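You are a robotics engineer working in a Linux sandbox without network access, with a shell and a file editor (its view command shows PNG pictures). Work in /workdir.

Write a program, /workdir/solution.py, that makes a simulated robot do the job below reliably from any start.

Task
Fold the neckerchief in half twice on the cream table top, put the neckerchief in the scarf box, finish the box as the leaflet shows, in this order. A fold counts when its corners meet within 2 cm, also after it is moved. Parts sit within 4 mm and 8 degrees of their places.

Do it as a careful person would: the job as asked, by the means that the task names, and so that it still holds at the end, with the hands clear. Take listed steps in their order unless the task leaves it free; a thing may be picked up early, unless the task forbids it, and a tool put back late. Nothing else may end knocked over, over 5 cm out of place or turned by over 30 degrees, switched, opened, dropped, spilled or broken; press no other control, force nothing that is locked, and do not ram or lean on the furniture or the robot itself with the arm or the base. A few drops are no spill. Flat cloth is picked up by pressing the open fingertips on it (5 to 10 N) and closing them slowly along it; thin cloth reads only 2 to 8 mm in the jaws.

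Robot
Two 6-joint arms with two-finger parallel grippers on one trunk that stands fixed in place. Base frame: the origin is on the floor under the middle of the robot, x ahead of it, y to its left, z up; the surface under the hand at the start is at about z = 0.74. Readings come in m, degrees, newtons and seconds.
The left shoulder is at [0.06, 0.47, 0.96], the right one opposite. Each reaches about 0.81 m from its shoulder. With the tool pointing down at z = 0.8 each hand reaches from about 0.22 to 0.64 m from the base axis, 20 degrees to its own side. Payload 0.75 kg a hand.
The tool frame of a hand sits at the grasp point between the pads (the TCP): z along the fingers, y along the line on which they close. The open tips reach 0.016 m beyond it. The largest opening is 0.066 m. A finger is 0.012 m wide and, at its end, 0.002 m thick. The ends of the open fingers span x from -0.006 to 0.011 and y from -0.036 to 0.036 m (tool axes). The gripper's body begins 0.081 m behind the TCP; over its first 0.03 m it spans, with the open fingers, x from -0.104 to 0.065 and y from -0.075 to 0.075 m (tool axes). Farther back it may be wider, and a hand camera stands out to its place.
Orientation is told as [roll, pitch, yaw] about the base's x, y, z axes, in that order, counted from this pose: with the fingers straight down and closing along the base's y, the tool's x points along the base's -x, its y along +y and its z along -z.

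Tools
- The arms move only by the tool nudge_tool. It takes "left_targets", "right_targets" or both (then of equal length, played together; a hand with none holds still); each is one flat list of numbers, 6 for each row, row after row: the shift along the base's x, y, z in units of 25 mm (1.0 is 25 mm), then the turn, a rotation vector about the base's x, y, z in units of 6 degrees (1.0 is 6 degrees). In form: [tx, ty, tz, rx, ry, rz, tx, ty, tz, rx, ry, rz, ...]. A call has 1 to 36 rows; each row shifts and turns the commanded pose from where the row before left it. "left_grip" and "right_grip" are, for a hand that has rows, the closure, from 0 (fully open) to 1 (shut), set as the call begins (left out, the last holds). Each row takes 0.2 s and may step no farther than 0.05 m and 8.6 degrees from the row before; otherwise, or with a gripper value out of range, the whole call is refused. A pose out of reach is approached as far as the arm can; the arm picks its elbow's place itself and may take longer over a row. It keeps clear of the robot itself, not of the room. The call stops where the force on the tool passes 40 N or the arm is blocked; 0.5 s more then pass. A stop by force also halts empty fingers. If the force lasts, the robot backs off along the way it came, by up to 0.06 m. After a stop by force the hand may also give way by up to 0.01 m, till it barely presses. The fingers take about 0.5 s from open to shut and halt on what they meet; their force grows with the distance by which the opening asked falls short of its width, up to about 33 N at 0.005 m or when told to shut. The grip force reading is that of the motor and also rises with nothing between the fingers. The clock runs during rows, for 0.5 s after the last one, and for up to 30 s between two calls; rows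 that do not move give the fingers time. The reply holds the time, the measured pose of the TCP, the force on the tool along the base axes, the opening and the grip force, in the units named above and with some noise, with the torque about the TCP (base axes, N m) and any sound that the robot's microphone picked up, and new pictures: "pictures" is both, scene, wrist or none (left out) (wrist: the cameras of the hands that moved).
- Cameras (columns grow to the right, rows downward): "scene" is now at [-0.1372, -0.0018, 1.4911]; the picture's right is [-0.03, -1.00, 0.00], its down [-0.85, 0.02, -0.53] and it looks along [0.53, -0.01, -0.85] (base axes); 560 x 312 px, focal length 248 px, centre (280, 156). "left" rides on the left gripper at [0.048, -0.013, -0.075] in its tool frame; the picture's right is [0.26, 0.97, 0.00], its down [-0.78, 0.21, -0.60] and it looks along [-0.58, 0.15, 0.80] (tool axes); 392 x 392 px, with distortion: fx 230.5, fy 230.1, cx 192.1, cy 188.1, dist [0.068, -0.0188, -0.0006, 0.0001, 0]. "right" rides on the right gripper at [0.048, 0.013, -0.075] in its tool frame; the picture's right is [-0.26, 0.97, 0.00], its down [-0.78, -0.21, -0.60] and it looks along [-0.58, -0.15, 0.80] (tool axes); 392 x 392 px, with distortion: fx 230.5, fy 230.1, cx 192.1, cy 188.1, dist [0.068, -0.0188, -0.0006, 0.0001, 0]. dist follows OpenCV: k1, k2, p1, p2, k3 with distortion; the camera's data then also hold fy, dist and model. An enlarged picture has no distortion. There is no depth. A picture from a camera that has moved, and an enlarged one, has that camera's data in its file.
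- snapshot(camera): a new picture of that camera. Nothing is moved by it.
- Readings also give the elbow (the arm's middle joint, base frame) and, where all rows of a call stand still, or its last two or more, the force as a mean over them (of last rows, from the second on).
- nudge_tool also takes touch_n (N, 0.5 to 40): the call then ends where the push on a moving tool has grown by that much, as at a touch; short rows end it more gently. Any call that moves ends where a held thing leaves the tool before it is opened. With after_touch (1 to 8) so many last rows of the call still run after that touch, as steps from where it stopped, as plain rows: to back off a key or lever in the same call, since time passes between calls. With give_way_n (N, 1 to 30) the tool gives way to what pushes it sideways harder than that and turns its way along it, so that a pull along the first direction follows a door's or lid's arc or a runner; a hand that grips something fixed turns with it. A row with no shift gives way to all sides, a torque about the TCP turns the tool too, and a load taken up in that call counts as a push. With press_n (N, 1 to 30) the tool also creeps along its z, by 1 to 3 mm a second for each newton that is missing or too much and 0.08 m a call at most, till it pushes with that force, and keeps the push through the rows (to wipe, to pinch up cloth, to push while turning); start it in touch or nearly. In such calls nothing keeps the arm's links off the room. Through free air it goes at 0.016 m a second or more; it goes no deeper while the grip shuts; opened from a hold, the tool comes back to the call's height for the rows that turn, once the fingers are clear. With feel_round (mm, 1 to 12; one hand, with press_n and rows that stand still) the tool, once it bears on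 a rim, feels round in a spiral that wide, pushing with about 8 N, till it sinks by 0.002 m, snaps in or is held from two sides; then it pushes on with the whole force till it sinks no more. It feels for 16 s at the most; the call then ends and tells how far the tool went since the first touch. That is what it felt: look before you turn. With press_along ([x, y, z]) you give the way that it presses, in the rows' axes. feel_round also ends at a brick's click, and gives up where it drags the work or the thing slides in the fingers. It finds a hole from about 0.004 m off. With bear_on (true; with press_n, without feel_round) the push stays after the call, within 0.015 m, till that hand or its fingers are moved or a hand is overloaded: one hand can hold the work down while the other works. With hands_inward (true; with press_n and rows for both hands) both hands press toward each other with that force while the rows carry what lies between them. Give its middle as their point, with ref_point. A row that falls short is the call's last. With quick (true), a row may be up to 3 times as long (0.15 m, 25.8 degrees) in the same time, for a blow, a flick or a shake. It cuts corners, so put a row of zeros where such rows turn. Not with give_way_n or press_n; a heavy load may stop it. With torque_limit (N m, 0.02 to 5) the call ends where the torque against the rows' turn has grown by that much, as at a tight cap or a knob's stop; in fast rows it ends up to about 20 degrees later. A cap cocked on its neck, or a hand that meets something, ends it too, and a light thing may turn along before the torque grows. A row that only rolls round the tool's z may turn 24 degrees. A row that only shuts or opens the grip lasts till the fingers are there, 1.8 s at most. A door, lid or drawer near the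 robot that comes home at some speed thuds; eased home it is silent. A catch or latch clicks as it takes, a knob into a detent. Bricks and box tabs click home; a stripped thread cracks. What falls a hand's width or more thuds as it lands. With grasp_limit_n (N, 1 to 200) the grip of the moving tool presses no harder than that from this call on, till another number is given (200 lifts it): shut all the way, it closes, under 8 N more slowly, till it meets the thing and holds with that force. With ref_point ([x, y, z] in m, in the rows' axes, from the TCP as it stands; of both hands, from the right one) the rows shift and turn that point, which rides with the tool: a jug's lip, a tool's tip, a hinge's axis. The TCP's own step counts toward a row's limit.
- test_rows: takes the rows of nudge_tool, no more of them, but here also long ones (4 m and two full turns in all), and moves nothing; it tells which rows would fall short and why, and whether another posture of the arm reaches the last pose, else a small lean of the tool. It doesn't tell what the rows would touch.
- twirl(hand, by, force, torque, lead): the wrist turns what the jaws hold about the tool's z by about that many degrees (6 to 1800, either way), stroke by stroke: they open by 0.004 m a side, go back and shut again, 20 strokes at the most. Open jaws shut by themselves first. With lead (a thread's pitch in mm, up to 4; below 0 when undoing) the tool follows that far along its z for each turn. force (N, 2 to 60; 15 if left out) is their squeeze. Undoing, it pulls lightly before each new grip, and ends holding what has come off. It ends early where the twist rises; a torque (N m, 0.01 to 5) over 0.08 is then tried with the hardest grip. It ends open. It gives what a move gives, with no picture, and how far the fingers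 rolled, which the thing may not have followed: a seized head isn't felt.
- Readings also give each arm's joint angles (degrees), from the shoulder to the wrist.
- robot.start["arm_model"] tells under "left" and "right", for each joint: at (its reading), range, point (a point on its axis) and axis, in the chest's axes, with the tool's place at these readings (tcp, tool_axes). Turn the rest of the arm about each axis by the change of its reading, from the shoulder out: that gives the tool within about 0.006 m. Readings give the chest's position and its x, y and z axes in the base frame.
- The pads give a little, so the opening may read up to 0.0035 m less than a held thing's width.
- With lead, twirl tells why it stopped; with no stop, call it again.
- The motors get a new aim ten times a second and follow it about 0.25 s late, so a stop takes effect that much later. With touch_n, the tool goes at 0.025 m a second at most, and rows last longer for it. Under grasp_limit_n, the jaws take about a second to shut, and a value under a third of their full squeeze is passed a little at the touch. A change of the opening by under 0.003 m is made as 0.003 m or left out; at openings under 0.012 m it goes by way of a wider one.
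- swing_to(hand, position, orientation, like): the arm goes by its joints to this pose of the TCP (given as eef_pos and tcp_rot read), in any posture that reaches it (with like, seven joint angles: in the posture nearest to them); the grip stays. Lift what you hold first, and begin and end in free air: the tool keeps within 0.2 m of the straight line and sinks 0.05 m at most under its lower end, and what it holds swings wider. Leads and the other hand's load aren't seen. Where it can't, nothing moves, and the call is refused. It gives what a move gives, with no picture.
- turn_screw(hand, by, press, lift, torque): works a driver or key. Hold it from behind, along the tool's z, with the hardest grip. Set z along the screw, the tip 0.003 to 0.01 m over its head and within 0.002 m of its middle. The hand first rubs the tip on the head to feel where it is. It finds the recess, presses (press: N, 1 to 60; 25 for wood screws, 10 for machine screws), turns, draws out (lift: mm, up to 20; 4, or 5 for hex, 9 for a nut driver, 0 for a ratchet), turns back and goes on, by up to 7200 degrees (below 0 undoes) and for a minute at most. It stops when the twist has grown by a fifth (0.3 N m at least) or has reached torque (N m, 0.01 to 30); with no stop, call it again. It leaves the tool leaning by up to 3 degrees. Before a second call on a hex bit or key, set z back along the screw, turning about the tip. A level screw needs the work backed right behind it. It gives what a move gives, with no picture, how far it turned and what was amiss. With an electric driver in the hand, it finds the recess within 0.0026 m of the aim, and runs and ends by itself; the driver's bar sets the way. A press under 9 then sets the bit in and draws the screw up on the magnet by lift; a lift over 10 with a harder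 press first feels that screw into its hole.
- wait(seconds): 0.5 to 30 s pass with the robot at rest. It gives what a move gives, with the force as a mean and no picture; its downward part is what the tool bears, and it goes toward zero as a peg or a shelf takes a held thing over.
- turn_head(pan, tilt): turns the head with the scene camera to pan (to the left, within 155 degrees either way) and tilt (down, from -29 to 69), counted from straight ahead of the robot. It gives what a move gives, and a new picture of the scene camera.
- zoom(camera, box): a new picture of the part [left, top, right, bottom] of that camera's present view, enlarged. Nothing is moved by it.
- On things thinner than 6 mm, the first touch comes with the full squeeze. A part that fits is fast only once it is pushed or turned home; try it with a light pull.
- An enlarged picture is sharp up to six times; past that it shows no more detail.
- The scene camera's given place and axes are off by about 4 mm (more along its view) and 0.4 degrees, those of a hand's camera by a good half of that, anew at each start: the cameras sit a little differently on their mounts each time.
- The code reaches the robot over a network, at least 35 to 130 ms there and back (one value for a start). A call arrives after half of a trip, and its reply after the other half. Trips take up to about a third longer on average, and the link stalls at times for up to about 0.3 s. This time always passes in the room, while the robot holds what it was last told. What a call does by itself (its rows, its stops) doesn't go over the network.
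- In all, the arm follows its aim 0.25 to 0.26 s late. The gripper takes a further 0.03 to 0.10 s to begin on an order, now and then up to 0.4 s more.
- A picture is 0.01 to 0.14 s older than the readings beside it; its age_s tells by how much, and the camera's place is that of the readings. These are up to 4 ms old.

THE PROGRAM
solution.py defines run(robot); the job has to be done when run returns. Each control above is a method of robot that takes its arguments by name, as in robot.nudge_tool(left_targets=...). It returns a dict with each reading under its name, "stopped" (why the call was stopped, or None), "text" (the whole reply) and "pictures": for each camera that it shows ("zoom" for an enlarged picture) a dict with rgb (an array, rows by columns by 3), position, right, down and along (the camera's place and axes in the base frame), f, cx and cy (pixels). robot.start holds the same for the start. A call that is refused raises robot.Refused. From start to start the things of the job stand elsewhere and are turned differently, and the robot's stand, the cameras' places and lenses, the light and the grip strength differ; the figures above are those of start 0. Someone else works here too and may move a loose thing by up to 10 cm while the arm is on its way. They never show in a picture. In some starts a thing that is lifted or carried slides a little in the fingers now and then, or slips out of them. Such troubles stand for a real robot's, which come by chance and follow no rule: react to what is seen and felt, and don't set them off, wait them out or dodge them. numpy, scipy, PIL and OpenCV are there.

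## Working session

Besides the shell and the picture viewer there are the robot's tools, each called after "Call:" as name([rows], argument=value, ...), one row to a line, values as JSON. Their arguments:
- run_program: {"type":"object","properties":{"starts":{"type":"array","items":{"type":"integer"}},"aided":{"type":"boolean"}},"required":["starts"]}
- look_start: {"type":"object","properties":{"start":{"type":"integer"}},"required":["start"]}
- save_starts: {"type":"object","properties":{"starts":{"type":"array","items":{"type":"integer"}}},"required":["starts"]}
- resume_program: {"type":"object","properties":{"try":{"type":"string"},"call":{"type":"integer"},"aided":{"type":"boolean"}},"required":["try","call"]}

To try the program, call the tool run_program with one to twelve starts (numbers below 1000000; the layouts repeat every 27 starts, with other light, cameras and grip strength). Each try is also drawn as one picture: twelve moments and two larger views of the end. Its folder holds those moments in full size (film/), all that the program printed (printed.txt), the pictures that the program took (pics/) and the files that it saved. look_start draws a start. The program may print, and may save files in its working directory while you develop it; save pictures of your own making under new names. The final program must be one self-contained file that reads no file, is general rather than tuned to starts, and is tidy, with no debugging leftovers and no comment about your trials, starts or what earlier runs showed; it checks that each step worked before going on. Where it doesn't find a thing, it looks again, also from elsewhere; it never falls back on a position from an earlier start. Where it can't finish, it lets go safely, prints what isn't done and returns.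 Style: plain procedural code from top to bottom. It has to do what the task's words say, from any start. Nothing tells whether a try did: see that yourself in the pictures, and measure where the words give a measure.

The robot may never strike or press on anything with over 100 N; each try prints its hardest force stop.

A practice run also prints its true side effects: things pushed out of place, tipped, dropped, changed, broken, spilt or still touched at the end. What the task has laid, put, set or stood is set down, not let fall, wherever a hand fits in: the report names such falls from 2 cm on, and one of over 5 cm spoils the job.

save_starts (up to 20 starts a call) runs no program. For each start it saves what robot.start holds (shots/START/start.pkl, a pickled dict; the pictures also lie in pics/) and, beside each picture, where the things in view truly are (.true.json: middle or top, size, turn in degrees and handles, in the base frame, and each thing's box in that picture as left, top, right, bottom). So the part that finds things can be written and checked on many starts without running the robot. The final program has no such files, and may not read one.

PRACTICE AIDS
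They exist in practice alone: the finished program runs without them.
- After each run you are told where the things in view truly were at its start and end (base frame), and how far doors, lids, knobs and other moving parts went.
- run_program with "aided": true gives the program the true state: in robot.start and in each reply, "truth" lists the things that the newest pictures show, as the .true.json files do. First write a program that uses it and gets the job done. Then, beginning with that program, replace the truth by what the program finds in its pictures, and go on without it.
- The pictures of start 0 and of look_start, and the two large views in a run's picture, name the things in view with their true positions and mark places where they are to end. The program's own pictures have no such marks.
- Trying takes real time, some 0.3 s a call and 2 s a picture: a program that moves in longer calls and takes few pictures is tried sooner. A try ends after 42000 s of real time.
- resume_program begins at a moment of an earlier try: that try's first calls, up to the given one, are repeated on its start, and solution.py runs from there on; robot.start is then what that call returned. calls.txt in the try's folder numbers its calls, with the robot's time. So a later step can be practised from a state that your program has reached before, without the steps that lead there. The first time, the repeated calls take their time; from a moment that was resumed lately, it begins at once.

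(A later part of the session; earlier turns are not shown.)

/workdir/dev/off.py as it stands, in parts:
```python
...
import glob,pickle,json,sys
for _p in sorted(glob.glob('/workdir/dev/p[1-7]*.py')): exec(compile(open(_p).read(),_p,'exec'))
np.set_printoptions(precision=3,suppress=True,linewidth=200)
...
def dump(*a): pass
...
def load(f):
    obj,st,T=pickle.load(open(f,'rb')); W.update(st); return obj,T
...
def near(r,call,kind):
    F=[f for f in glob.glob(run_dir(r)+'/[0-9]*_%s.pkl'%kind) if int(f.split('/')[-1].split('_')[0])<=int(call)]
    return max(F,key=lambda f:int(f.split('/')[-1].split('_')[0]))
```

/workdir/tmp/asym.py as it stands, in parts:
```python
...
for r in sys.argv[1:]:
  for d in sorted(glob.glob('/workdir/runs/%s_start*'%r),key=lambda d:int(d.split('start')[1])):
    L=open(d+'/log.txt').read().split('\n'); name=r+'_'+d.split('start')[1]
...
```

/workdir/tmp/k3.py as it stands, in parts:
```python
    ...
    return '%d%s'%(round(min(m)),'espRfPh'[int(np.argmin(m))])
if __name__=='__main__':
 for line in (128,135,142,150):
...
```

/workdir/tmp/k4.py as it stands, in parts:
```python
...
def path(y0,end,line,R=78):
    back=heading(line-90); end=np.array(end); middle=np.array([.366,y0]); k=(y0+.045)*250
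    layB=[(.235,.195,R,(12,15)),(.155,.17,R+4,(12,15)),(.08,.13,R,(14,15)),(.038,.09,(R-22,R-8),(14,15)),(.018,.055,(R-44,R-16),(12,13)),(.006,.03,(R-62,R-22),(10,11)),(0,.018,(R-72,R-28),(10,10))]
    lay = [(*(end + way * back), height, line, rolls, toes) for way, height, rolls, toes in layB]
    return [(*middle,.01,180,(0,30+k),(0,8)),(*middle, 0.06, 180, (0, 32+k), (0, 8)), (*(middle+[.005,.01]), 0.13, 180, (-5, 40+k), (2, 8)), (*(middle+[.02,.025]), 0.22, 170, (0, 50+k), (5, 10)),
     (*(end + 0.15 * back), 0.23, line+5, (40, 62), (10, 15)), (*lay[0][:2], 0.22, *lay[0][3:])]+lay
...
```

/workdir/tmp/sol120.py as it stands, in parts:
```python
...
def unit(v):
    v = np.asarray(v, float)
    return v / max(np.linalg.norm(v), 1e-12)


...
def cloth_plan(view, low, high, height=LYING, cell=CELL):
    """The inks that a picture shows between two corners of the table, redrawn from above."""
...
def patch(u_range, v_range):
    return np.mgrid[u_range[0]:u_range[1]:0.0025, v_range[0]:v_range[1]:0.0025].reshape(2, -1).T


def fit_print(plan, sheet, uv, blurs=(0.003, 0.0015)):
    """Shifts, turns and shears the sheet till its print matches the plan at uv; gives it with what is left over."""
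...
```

View /workdir/tmp/a.png

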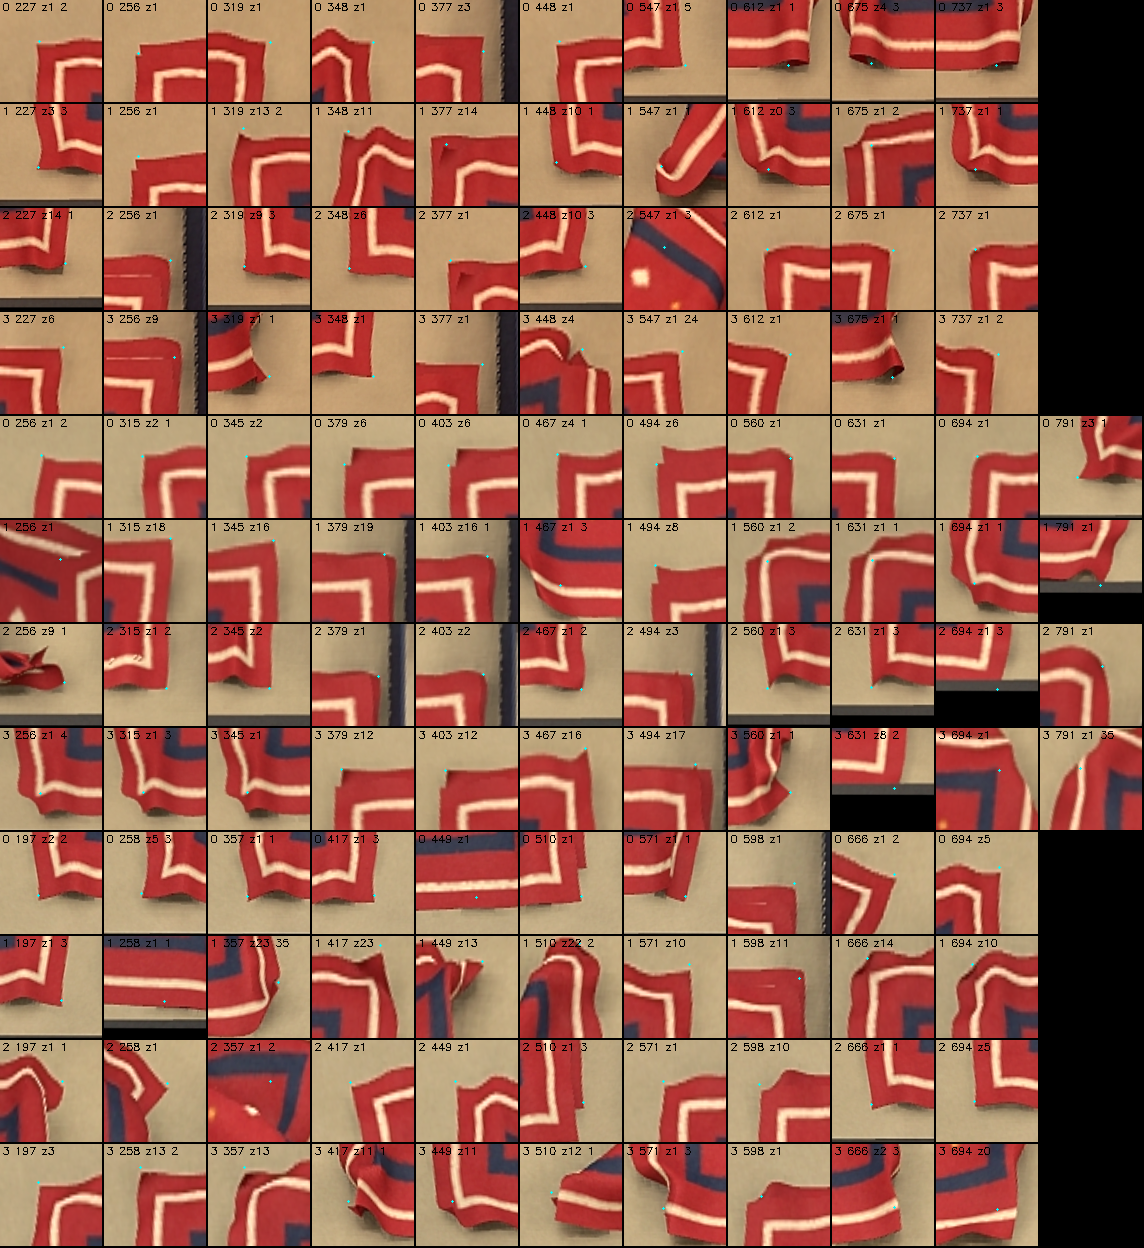

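```bash
cd /workdir && ls runs | grep -E "^10[678]_"; for r in runs/106_* runs/107_* runs/108_*; do echo == $r; cut -c1-170 $r/log.txt | head -40; sed -n '/^def run/,$p' $r/solution.py | head -40; done
```

```text
106_start21
107_start21
108_start21
== runs/106_start21
423 #246 resumed 246 ['stopped', 'text', 'time_s', 'left_eef_pos', 'left_tcp_rot', 'left_ft_force']
423 #249 START [ 0.634  0.179  0.745  0.244  0.168  0.744  0.241 -0.208  0.741  0.61  -0.185  0.759] 0.95
423 #249 flat corner [ 0.624 -0.209] [ 0.715 -0.7  ]
434 #252  [ 0.634  0.179  0.745  0.244  0.168  0.744  0.241 -0.208  0.741  0.61  -0.185  0.759] 0.95
434 #252 before [-14.  24.  19.]
440 #259 down [array([1.117, 1.966, 3.96 ])]
444 #263  [ 0.657  0.155  0.745  0.269  0.139  0.744  0.269 -0.238  0.741  0.639 -0.216  0.758] 0.97
444 #263 swept [-5.  6.  4.] [15. -7. 18.]
450 #267  [ 0.657  0.155  0.745  0.269  0.137  0.744  0.273 -0.242  0.741  0.642 -0.216  0.758] 0.97
450 #267 pressed [-2.  6.  4.] [18. -7. 18.]
452 #269  [ 0.66   0.152  0.745  0.27   0.137  0.744  0.273 -0.242  0.741  0.639 -0.22   0.759] 0.98
452 #269 after 3 N 2 s [ 15. -11.  19.]
459 #276 down [array([-0.808, -0.245,  0.965])]
462 #279  [ 0.666  0.146  0.745  0.278  0.128  0.744  0.28  -0.25   0.741  0.648 -0.222  0.759] 0.96
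462 #279 swept [-6.  7.  6.] [ 24. -13.  19.]
503 #287  [ 0.666  0.146  0.745  0.278  0.128  0.744  0.28  -0.25   0.741  0.649 -0.222  0.759] 0.96
503 #287 pressed [-1.  8.  4.] [ 25. -13.  19.]
506 #289  [ 0.666  0.146  0.745  0.278  0.128  0.744  0.28  -0.25   0.741  0.648 -0.221  0.759] 0.96
506 #289 after 3 N 28 s [ 24. -12.  19.]
513 #296 down [array([1.971, 2.075, 2.565])]
517 #300  [ 0.687  0.123  0.745  0.3    0.105  0.744  0.304 -0.274  0.741  0.658 -0.226  0.76 ] 0.94
517 #300 swept [-5.  6.  4.] [ 34. -17.  20.]
525 #304  [ 0.689  0.125  0.745  0.301  0.098  0.744  0.317 -0.283  0.741  0.659 -0.217  0.762] 0.93
525 #304 pressed [ 6. 11.  4.] [35. -8. 22.]
528 #306  [ 0.692  0.119  0.744  0.301  0.098  0.744  0.317 -0.283  0.741  0.649 -0.224  0.76 ] 0.91
528 #306 after 14 N 5 s [ 25. -15.  20.]
528 #306 MARK ironed 306
def run(robot):
    V=[]; begin(robot)
    try:
        plan=see_cloth(); sheets=flat_part(plan,[s for s,_ in find_corners(plan,.4)]); c=oc('START')
        best=min(((dist(on_sheet(sheets[n],np.array(n)/6*CLOTH),c[3][:2]),n) for n in ((0,0),(0,6),(6,0),(6,6)) if n in sheets))[1]
        C=on_sheet(sheets[best],np.array(best)/6*CLOTH); mid=on_sheet(sheets[3,3],(CLOTH/2,CLOTH/2)); out=unit(C-mid); note('flat corner',C,out)
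        yaw=bearing(out)+90; h='right'
        lean=next(l for l in (0,6,12,18,24,30) if reaches(h,tool_pose(above(C,0.),yaw,l,outward(h,C)),tool_pose(above(C,0.1),yaw,l,outward(h,C))))
        P=lambda d,z: tool_pose(above(C-d*out,z),yaw,lean,outward(h,C))
        def see(tag):
            glide({h:[shifted(pose(h),UP*.03),P(.06,.05)]},step=.015,rest=3,pictures='wrist'); V.append(crop(hand_view(h))); c=oc(); note(tag,((c[3]-above(C,0))*1000).round())
        swing({h:P(.06,.07)},grips={h:0.}); see('before')
        for force,secs in ((3,2),(3,28),(14,5)):
            come_down({h:P(.055,.003)},0.)
            for k in range(2): glide({h:[P(.03-.02*k,.005)]},step=.006)
            settle({h:P(.008,.005)},tries=2)
            c=oc(); note('swept',((tips(h)-above(C,0))*1000).round(),((c[3]-above(C,0))*1000).round())
            still([h],8,press_n=force,press_along=[0,0,-1])
            for k in range(int(secs/7)+1): still([h],int(min(secs,7)*5),press_n=force,press_along=[0,0,-1])
            V.append(crop(hand_view(h))); c=oc(); note('pressed',((tips(h)-above(C,0))*1000).round(),((c[3]-above(C,0))*1000).round())
            see('after %d N %d s'%(force,secs))
        mark('ironed')
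    except Exception as e: note('EXC',repr(e),where())
    dump('x',V)
== runs/107_start21
423 #246 resumed 246 ['stopped', 'text', 'time_s', 'left_eef_pos', 'left_tcp_rot', 'left_ft_force']
423 #249 START [ 0.634  0.179  0.745  0.244  0.168  0.744  0.241 -0.208  0.741  0.61  -0.185  0.759] 0.95
423 #249 flat corner [ 0.624 -0.209] [ 0.714 -0.7  ]
434 #252  [ 0.634  0.179  0.745  0.244  0.168  0.744  0.241 -0.208  0.741  0.61  -0.185  0.759] 0.95
434 #252 before [-14.  24.  19.]
439 #257  [ 0.634  0.179  0.745  0.244  0.168  0.744  0.241 -0.208  0.741  0.612 -0.187  0.76 ] 0.95
439 #257 way [-22.  22.  13.] [-12.  22.  20.]
442 #260  [ 0.634  0.179  0.745  0.244  0.168  0.744  0.241 -0.208  0.741  0.624 -0.198  0.753] 0.96
442 #260 way [-11.  10.  11.] [-0. 11. 13.]
443 #262  [ 0.634  0.179  0.745  0.244  0.168  0.744  0.241 -0.208  0.741  0.628 -0.2    0.745] 0.96
443 #262 swept [-5.  5.  6.] [4. 9. 5.]
448 #266  [ 0.634  0.179  0.745  0.244  0.168  0.744  0.241 -0.208  0.741  0.632 -0.199  0.74 ] 0.96
448 #266 pressed [-2.  7.  3.] [ 8. 10.  0.]
451 #268  [ 0.634  0.179  0.745  0.244  0.168  0.744  0.241 -0.208  0.741  0.622 -0.197  0.757] 0.96
451 #268 after 3 N 2 s [-2. 12. 17.]
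456 #273  [ 0.634  0.179  0.745  0.244  0.168  0.744  0.241 -0.208  0.741  0.622 -0.197  0.757] 0.96
456 #273 way [-24.  22.  12.] [-2. 12. 17.]
459 #276  [ 0.634  0.179  0.745  0.244  0.168  0.744  0.241 -0.208  0.741  0.625 -0.2    0.752] 0.96
459 #276 way [-11.   9.   9.] [ 1.  9. 12.]
460 #278  [ 0.634  0.179  0.745  0.244  0.168  0.744  0.241 -0.208  0.741  0.628 -0.201  0.746] 0.96
460 #278 swept [-6.  6.  8.] [4. 8. 6.]
501 #286  [ 0.634  0.179  0.745  0.244  0.168  0.744  0.241 -0.208  0.741  0.634 -0.2    0.74 ] 0.96
501 #286 pressed [-1.  8.  3.] [10.  9.  0.]
504 #288  [ 0.634  0.179  0.745  0.244  0.168  0.744  0.241 -0.208  0.741  0.623 -0.198  0.758] 0.96
504 #288 after 3 N 28 s [-1. 11. 18.]
509 #293  [ 0.634  0.179  0.745  0.244  0.168  0.744  0.241 -0.208  0.741  0.623 -0.198  0.758] 0.96
509 #293 way [-23.  21.  15.] [-1. 11. 18.]
511 #296  [ 0.634  0.179  0.745  0.244  0.168  0.744  0.241 -0.208  0.741  0.626 -0.201  0.754] 0.96
511 #296 way [-10.   9.  10.] [ 2.  8. 14.]
513 #298  [ 0.634  0.179  0.745  0.244  0.168  0.744  0.241 -0.208  0.741  0.63  -0.202  0.746] 0.96
513 #298 swept [-5.  7.  7.] [6. 7. 6.]
521 #302  [ 0.634  0.179  0.745  0.244  0.168  0.744  0.241 -0.208  0.741  0.636 -0.199  0.74 ] 0.96
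521 #302 pressed [ 3. 10.  4.] [12. 10.  0.]
524 #304  [ 0.634  0.179  0.745  0.244  0.168  0.744  0.241 -0.208  0.741  0.601 -0.19   0.744] 0.94
524 #304 after 12 N 5 s [-23.  19.   4.]
524 #304 MARK ironed 304
def run(robot):
    V=[]; begin(robot)
    try:
        plan=see_cloth(); sheets=flat_part(plan,[s for s,_ in find_corners(plan,.4)]); c=oc('START')
        best=min(((dist(on_sheet(sheets[n],np.array(n)/6*CLOTH),c[3][:2]),n) for n in ((0,0),(0,6),(6,0),(6,6)) if n in sheets))[1]
        C=on_sheet(sheets[best],np.array(best)/6*CLOTH); mid=on_sheet(sheets[3,3],(CLOTH/2,CLOTH/2)); out=unit(C-mid); note('flat corner',C,out)
        yaw=bearing(out)+90; h='right'
        lean=next(l for l in (0,6,12,18,24,30) if reaches(h,tool_pose(above(C,0.),yaw,l,outward(h,C)),tool_pose(above(C,0.1),yaw,l,outward(h,C))))
        P=lambda d,z: tool_pose(above(C-d*out,z),yaw,lean,outward(h,C))
        def see(tag):
            glide({h:[shifted(pose(h),UP*.03),P(.06,.05)]},step=.015,rest=3,pictures='wrist'); V.append(crop(hand_view(h))); c=oc(); note(tag,((c[3]-above(C,0))*1000).round())
        swing({h:P(.06,.07)},grips={h:0.}); see('before')
        for force,secs in ((3,2),(3,28),(12,5)):
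            for d,z in ((.05,.03),(.048,.02),(.045,.016),(.032,.014),(.022,.013),(.014,.01),(.008,.007)):
                glide({h:[P(d,z)]},step=.005)
                if d in(.032,.014): c=oc(); note('way',((tips(h)-above(C,0))*1000).round(),((c[3]-above(C,0))*1000).round())
            c=oc(); note('swept',((tips(h)-above(C,0))*1000).round(),((c[3]-above(C,0))*1000).round())
            still([h],8,press_n=force,press_along=[0,0,-1])
            for k in range(int(secs/7)+1): still([h],int(min(secs,7)*5),press_n=force,press_along=[0,0,-1])
            V.append(crop(hand_view(h))); c=oc(); note('pressed',((tips(h)-above(C,0))*1000).round(),((c[3]-above(C,0))*1000).round())
            see('after %d N %d s'%(force,secs))
        mark('ironed')
    except Exception as e: note('EXC',repr(e),where())
    dump('x',V)
== runs/108_start21
423 #246 resumed 246 ['stopped', 'text', 'time_s', 'left_eef_pos', 'left_tcp_rot', 'left_ft_force']
432 #249 close look left [-1.265 -0.686] 0.05
432 #249 close look right [0.397 0.902] 0.07
439 #256 down [array([0.169, 0.398, 1.986]), array([ 1.363, -0.388,  3.276])]
443 #258 pressed [array([ 0.633, -0.628,  0.665]), array([2.646, 2.737, 2.097])]
448 #259 stuck [0.0027, 0.0087]
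451 #260 pinched [('left', 0.0027), ('right', 0.0023)]
452 #261 lifted [0.003, 0.0023]
452 #261 0.32799999999999996 90.09692074780273 {'left': 0, 'right': 0}
456 #262 haul [array([  6.,  -0., -14.]), array([ 5., -3., -2.])] [0.0023, 0.0023]
463 #269 taut [255.977 267.646 281.009 292.679 301.931 305.028 301.208]
467 #270 haul [array([ 2., -3., -4.]), array([ 5.,  1., -1.])] [0.0023, 0.0023]
467 #270 HY 0.15060390205049 {'left': 0, 'right': 0}
467 #270 MARK hung 270
467 #271 T None 0.041 [0.336 0.771 0.358 0.794] [0.291 1.111] [0.333, -0.02, 0.961]
467 #272 T None 0.045 [0.332 0.771 0.35  0.794] [0.291 1.111] [0.332, -0.02, 0.961]
469 #273 fling took 1.900000000000034 [array([0.574, 0.125, 1.123]), array([ 0.571, -0.173,  1.131])]
469 #274 T None 0.054 [0.716 0.793 0.709 0.829] [0.571 1.107] [0.644, -0.024, 0.978]
469 #275 T None 0.024 [0.684 0.783 0.647 0.813] [0.572 1.107] [0.62, -0.025, 0.971]
469 #276 T None 0.042 [0.607 0.773 0.55  0.806] [0.572 1.107] [0.589, -0.024, 0.969]
469 #277 T None 0.039 [0.541 0.777 0.537 0.809] [0.572 1.107] [0.57, -0.024, 0.97]
469 #278 T None 0.036 [0.565 0.774 0.584 0.804] [0.572 1.107] [0.582, -0.024, 0.969]
469 #279 T None 0.05 [0.614 0.773 0.646 0.808] [0.572 1.107] [0.601, -0.024, 0.969]
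469 #280 T None 0.044 [0.644 0.777 0.672 0.814] [0.572 1.107] [0.61, -0.024, 0.97]
469 #281 T None 0.028 [0.642 0.776 0.659 0.811] [0.572 1.107] [0.609, -0.025, 0.97]
469 #282 T None 0.022 [0.616 0.773 0.617 0.806] [0.572 1.107] [0.601, -0.025, 0.969]
474 #283 haul [array([3., 0., 0.]), array([-0.,  1., -5.])] [0.0023, 0.0023]
474 #284 T None 0.05 [0.673 0.783 0.662 0.8  ] [0.645 1.107] [0.661, -0.016, 0.972]
475 #285 fling took 1.3999999999999773 [array([0.366, 0.126, 1.131]), array([ 0.367, -0.168,  1.128])]
475 #286 T None 0.038 [0.282 0.788 0.293 0.807] [0.356 1.11 ] [0.354, -0.015, 0.966]
475 #287 T None 0.045 [0.247 0.804 0.258 0.82 ] [0.356 1.109] [0.334, -0.015, 0.972]
475 #288 T None 0.046 [0.311 0.778 0.328 0.797] [0.355 1.109] [0.35, -0.013, 0.967]
475 #289 T None 0.05 [0.414 0.776 0.432 0.794] [0.355 1.109] [0.385, -0.014, 0.963]
475 #290 T None 0.023 [0.461 0.783 0.496 0.809] [0.355 1.109] [0.41, -0.014, 0.965]
475 #291 T None 0.041 [0.469 0.783 0.502 0.812] [0.355 1.109] [0.42, -0.015, 0.967]
475 #292 T None 0.034 [0.442 0.778 0.453 0.799] [0.355 1.109] [0.41, -0.016, 0.965]
475 #293 T None 0.051 [0.392 0.774 0.389 0.793] [0.355 1.109] [0.392, -0.016, 0.963]
475 #294 T None 0.035 [0.349 0.776 0.35  0.795] [0.355 1.109] [0.376, -0.014, 0.964]
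def run(robot):
    V=[]; begin(robot)
    try:
        if 'MOCK' in globals(): half,yaws=.15,{'left':0,'right':0}
        else:
            plan=see_cloth(); corners=[s for s,_ in find_corners(plan,.4)]; near=sorted(corners,key=lambda s:s[0][0])[:2]
            spots,length,inward=edge_pair(plan,near); pinch_pair(plan,spots)
            line=bearing(spots["left"][0]-spots["right"][0]); yaws={hand:180*round((yaw+90-line)/180) for hand,(_,yaw,_) in spots.items()}; note(length,line,yaws)
            haul_both([(.36,.15),(.36,.39)],length/2-.04,yaws); half=pull_taut(length+.01)
        haul_both([(.3,.39)],half,yaws,rest=10); note('HY',half,yaws); W['hy']=half,yaws; mark('hung'); track(2)
        fling([(.44,.39),(.58,.39)],half,yaws); track(9)
        haul_both([(.64,.39)],half,yaws,rest=10); track(1)
        fling([(.5,.39),(.36,.39)],half,yaws); track(9)
    except Exception as e: note('EXC',repr(e),where())
    dump('x',V)
```

```bash
cd /workdir && cat > tmp/ch2.py <<'EOF'
import sys,os; os.environ['OMP_NUM_THREADS']=os.environ['OPENBLAS_NUM_THREADS']='1'; sys.path.insert(0,'/workdir/dev')
from off import *
import off; cv2.setNumThreads(1)
def cs(l): return np.array([float(x) for x in l.split('[')[1].split(']')[0].split()]).reshape(4,3)
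def one(d):
    r=d.split('/')[-1].replace('_start','_'); H=['']*4; n=0; out=[]; step='start'
    for l in open(d+'/log.txt'):
        p=l.split()
        if len(p)<4: continue
        if p[2] in('STATE','TRAILED') and p[3]!='MEET':
            last=cs(l)
            if p[2]=='STATE':
                e=[None]*4
                if float(p[-1])>.8:
                    v,T=load(near(r,p[1][1:],'state')); m=last.mean(0)[:2]; plan=cloth_plan(v,m-.27,m+.27)
                    for k in range(4):
                        c=last[k,:2]; a,b=unit(last[(k+1)%4,:2]-c),unit(last[k-1,:2]-c); uv=patch((.006,.11),(.006,.11)); uv=uv[uv.sum(1)>.085]; best=(None,.35)
                        for du,dv in ((0,0),(.01,.01),(.02,.02),(.015,0),(0,.015),(.03,0),(0,.03),(.03,.015),(.015,.03)):
                            f=fit_print(plan,np.array([c-du*a-dv*b,a,b]),uv,(.005,.002))
                            if f[1]<best[1]: best=f
                            if best[1]<.22: break
                        if best[0] is not None: e[k]=(c-best[0][0])@np.linalg.inv(best[0][1:])
                out.append(dict(r=r,call=int(p[1][1:]),step=step,H=H,c=last,open=float(p[-1]),e=e)); H=['']*4; n=0
        if p[2]=='STEP': step=p[3]
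        if p[2]=='HOLD':
            xy=np.array([float(x) for x in l.split('[')[1].split(']')[0].split()]); e=np.linalg.norm(last[:,:2]-xy,axis=1); n+=1
            if e.min()<.06: H[e.argmin()]+=str(n)
    return out
if __name__=='__main__':
    from multiprocessing import Pool
    for run in sys.argv[1:]:
        D=sorted(glob.glob('/workdir/runs/%s_start*'%run),key=lambda d:int(d.split('start')[1]))
        pickle.dump(Pool(2).map(one,D,1),open('/workdir/tmp/corners_%s.pkl'%run,'wb'))
EOF
time python3 tmp/ch2.py 117 118 119 122
cat > tmp/ch3.py <<'EOF'
import sys,pickle,numpy as np
def face(c): return np.sign(np.cross(c[2]-c[0],c[3]-c[1])[2])
G={}
for run in sys.argv[1:]:
  for S in pickle.load(open('/workdir/tmp/corners_%s.pkl'%run,'rb')):
    ever=[0]*4; lays=0
    for s in S:
        for k in range(4): ever[k]+=len(s['H'][k])
        if s['step']=='spread_by_edge':
            for k in np.argsort(s['c'][:,0])[:2]: ever[k]+=1
        if s['step'].startswith('spread'): lays+=1
        if s['open']>.8 and s['step'].startswith('spread'):
            for k in np.argsort(-s['c'][:,0])[:2]:
                e=s['e'][k]; z=s['c'][k,2]*1000-740
                G.setdefault((min(lays,2),'held' if ever[k] else 'never',k%2),[]).append((z,99 if e is None else np.linalg.norm(e)*1000))
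for k in sorted(G):
    v=G[k]; print(k,len(v),'up %.2f under %.2f'%(np.mean([z>8.5 for z,e in v]),np.mean([z<=8.5 and e>12 for z,e in v])),' '.join('%d/%d'%x for x in sorted(v)) if len(v)<45 else '')
EOF
python3 tmp/ch3.py 117 118 119 122
```

```text
(1, 'held', np.int64(0)) 28 up 0.11 under 0.07 1/1 1/2 1/2 1/4 1/4 1/6 1/6 1/6 1/7 1/7 1/7 1/7 1/8 1/8 1/8 1/8 1/10 1/17 3/3 3/3 3/12 4/7 5/5 7/7 7/10 11/10 15/7 17/7
(1, 'held', np.int64(1)) 8 up 0.12 under 0.25 1/7 1/7 1/20 1/99 2/7 3/8 6/10 12/9
(1, 'never', np.int64(0)) 7 up 0.00 under 0.29 1/2 1/6 1/6 1/7 1/99 1/99 2/5
(1, 'never', np.int64(1)) 27 up 0.15 under 0.11 1/0 1/4 1/4 1/5 1/6 1/7 1/21 1/24 1/99 2/6 2/6 3/3 3/5 5/4 5/4 5/6 6/2 6/2 6/4 7/3 7/6 8/4 8/8 9/10 13/17 14/5 18/99
(2, 'held', np.int64(0)) 143 up 0.06 under 0.17 
(2, 'held', np.int64(1)) 127 up 0.31 under 0.34 
(2, 'never', np.int64(0)) 7 up 0.00 under 0.29 1/4 1/5 1/5 1/6 1/13 1/40 4/9
(2, 'never', np.int64(1)) 23 up 0.39 under 0.17 1/2 1/5 1/6 1/13 1/25 1/99 1/99 2/8 3/6 4/5 4/6 6/1 6/7 7/10 10/11 11/18 12/13 15/16 16/5 16/14 18/5 18/11 19/26
real	0m33.972s
user	1m2.074s
sys	0m2.302s
```

```bash
cd /workdir && cat > tmp/ch4.py <<'EOF'
import sys,pickle,numpy as np
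def face(c): return int(np.sign(np.cross(c[2]-c[0],c[3]-c[1])[2]))
def kind(s,k):
    e=s['e'][k]; z=s['c'][k,2]*1000-740
    return 'U' if z>8.5 else '?' if e is None else 't' if np.linalg.norm(e)>.012 else '.'
G={}; L={}
for run in sys.argv[1:]:
  for S in pickle.load(open('/workdir/tmp/corners_%s.pkl'%run,'rb')):
    lays=0; out=[]
    for s in S:
        if s['step'].startswith('spread'):
            lays+=1
            if s['open']>.8:
                o=np.argsort(-s['c'][:,0]); k=[k for k in o[:2] if k%2]; 
                if len(k)!=1: continue
                k=k[0]; j=[k for k in o[:2] if k%2==0][0]; y=(k+2)%4
                out.append('%s%d%s%s%s%s/%s'%('E'*(s['step']=='spread_by_edge'),k,'+-'[face(s['c'])<0],'h'*bool(s['H'][k]),kind(s,k),kind(s,j),kind(s,y)))
                G.setdefault((s['step'],bool(s['H'][k]),min(lays,2)),[]).append(kind(s,k)); L.setdefault(min(lays,7),[]).append(kind(s,k)+kind(s,j))
            else: out.append('x')
        elif 'fold' in s['step']: out.append('F'+s['step'][0])
    if run in('119','122'): print(S[0]['r'],' '.join(out))
for k in sorted(G): v=G[k]; print(k,len(v),{c:round(v.count(c)/len(v),2) for c in '.Ut?'})
for k in sorted(L): v=L[k]; print(k,len(v),{c:round(float(np.mean([x[0]==c for x in v])),2) for c in '.Ut?'},'both %.2f'%(v.count('..')/len(v)))
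EOF
python3 tmp/ch4.py 117 118 119 122
```

```text
119_27 3+h../. Ff Fs x x x x 1+Ut/?
119_29 3+h../? E3+tt/. E3+../. Ff Fs 3+../. Ff x 3+../t
119_30 x x x x x 3+h.t/t
119_31 1+.t/. Ff Fs
119_32 x x x x x x x x x 1+?./U E1+?./U E1+tU/U 3-t?/t
119_33 x 1-h../. Ff 1-../t Ff Fs 3+h../t E3+U./. E3+U./t Ff 3+ht./.
119_34 1-h../U Ff Fs 3-hU./t E3-Ut/. Ff 3-U./t E3-U./U E3-U./t Ff 3-U./.
119_35 3+U./? E3+U./. Ff 1-Ut/t E1-U./t E1-U./t 1-hUt/t Ff Fs
119_37 1-../. Ff x x x x 3+../t E3+../t Ff
119_45 1-.U/U Ff 3-hUU/? E3-../. Ff Fs
119_48 3+hU./t Ff 3+Ut/? E3+U./. Ff Fs x x x x x
119_50 3+../t Ff Fs
122_40 3+../. Ff 1+hU./t E1+U./. Ff 3+t./U x 3-../t 1-ht./t 3-h../t
122_47 x x 1-U./t E1-U./t Ff x 3+U./t Ff 1+ht./t 1+ht./. 3+t./t 3+ht./t
122_49 3+t?/? 3+ht./t x 3-U./t Ff 3-hU?/.
122_54 3+.t/. 3+hU?/? 3+U?/U 1+U./U E1+U./U x 1+U./t Ff 1+U?/? E1+U./t
122_55 x 1+t./? 1+../. Ff 1+tU/t 1+ht./t 3-?./U 1-hUU/t 3-h../U Ff 3-t./U
122_57 x 1+t./. Ff 1-hUU/. Ff 1-?./. x
122_59 1+../. Ff Fs 3+h../. Ff Fs 3+t./. 3+t./t 3+ht./t
122_61 x 3-../t E3-.t/. Ff Fs 1-../t E1-.U/. Ff Fs 1-t./t
122_63 3+../t Ff 3+../t Ff Fs 3+h.t/t Ff 3+../t Ff 3+t./t Ff
122_65 3+../? E3+../. Ff 3+h?./t 3+?./t 3+.?/t 3+t./t 1+hU./t E1+U./. Ff 1+ht./t
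122_66 3+../. Ff Fs 1-t./t E1-../. Ff Fs 3-.?/? 3-h.U/.
122_68 3+h?./t 3+h?./t 3+t./t 3+?./. 3+t./. 3+ht./t 1+h../U
('spread_by_edge', False, 2) 46 {'.': 0.41, 'U': 0.41, 't': 0.13, '?': 0.04}
('spread_from_heap', False, 1) 27 {'.': 0.74, 'U': 0.15, 't': 0.07, '?': 0.04}
('spread_from_heap', False, 2) 58 {'.': 0.34, 'U': 0.28, 't': 0.28, '?': 0.1}
('spread_from_heap', True, 1) 8 {'.': 0.62, 'U': 0.12, 't': 0.12, '?': 0.12}
('spread_from_heap', True, 2) 46 {'.': 0.35, 'U': 0.28, 't': 0.3, '?': 0.07}
1 35 {'.': 0.71, 'U': 0.14, 't': 0.09, '?': 0.06} both 0.54
2 36 {'.': 0.5, 'U': 0.31, 't': 0.14, '?': 0.06} both 0.39
3 31 {'.': 0.52, 'U': 0.32, 't': 0.13, '?': 0.03} both 0.35
4 24 {'.': 0.29, 'U': 0.25, 't': 0.25, '?': 0.21} both 0.21
5 18 {'.': 0.28, 'U': 0.39, 't': 0.33, '?': 0.0} both 0.06
6 17 {'.': 0.29, 'U': 0.35, 't': 0.29, '?': 0.06} both 0.24
7 24 {'.': 0.17, 'U': 0.33, 't': 0.42, '?': 0.08} both 0.17
```

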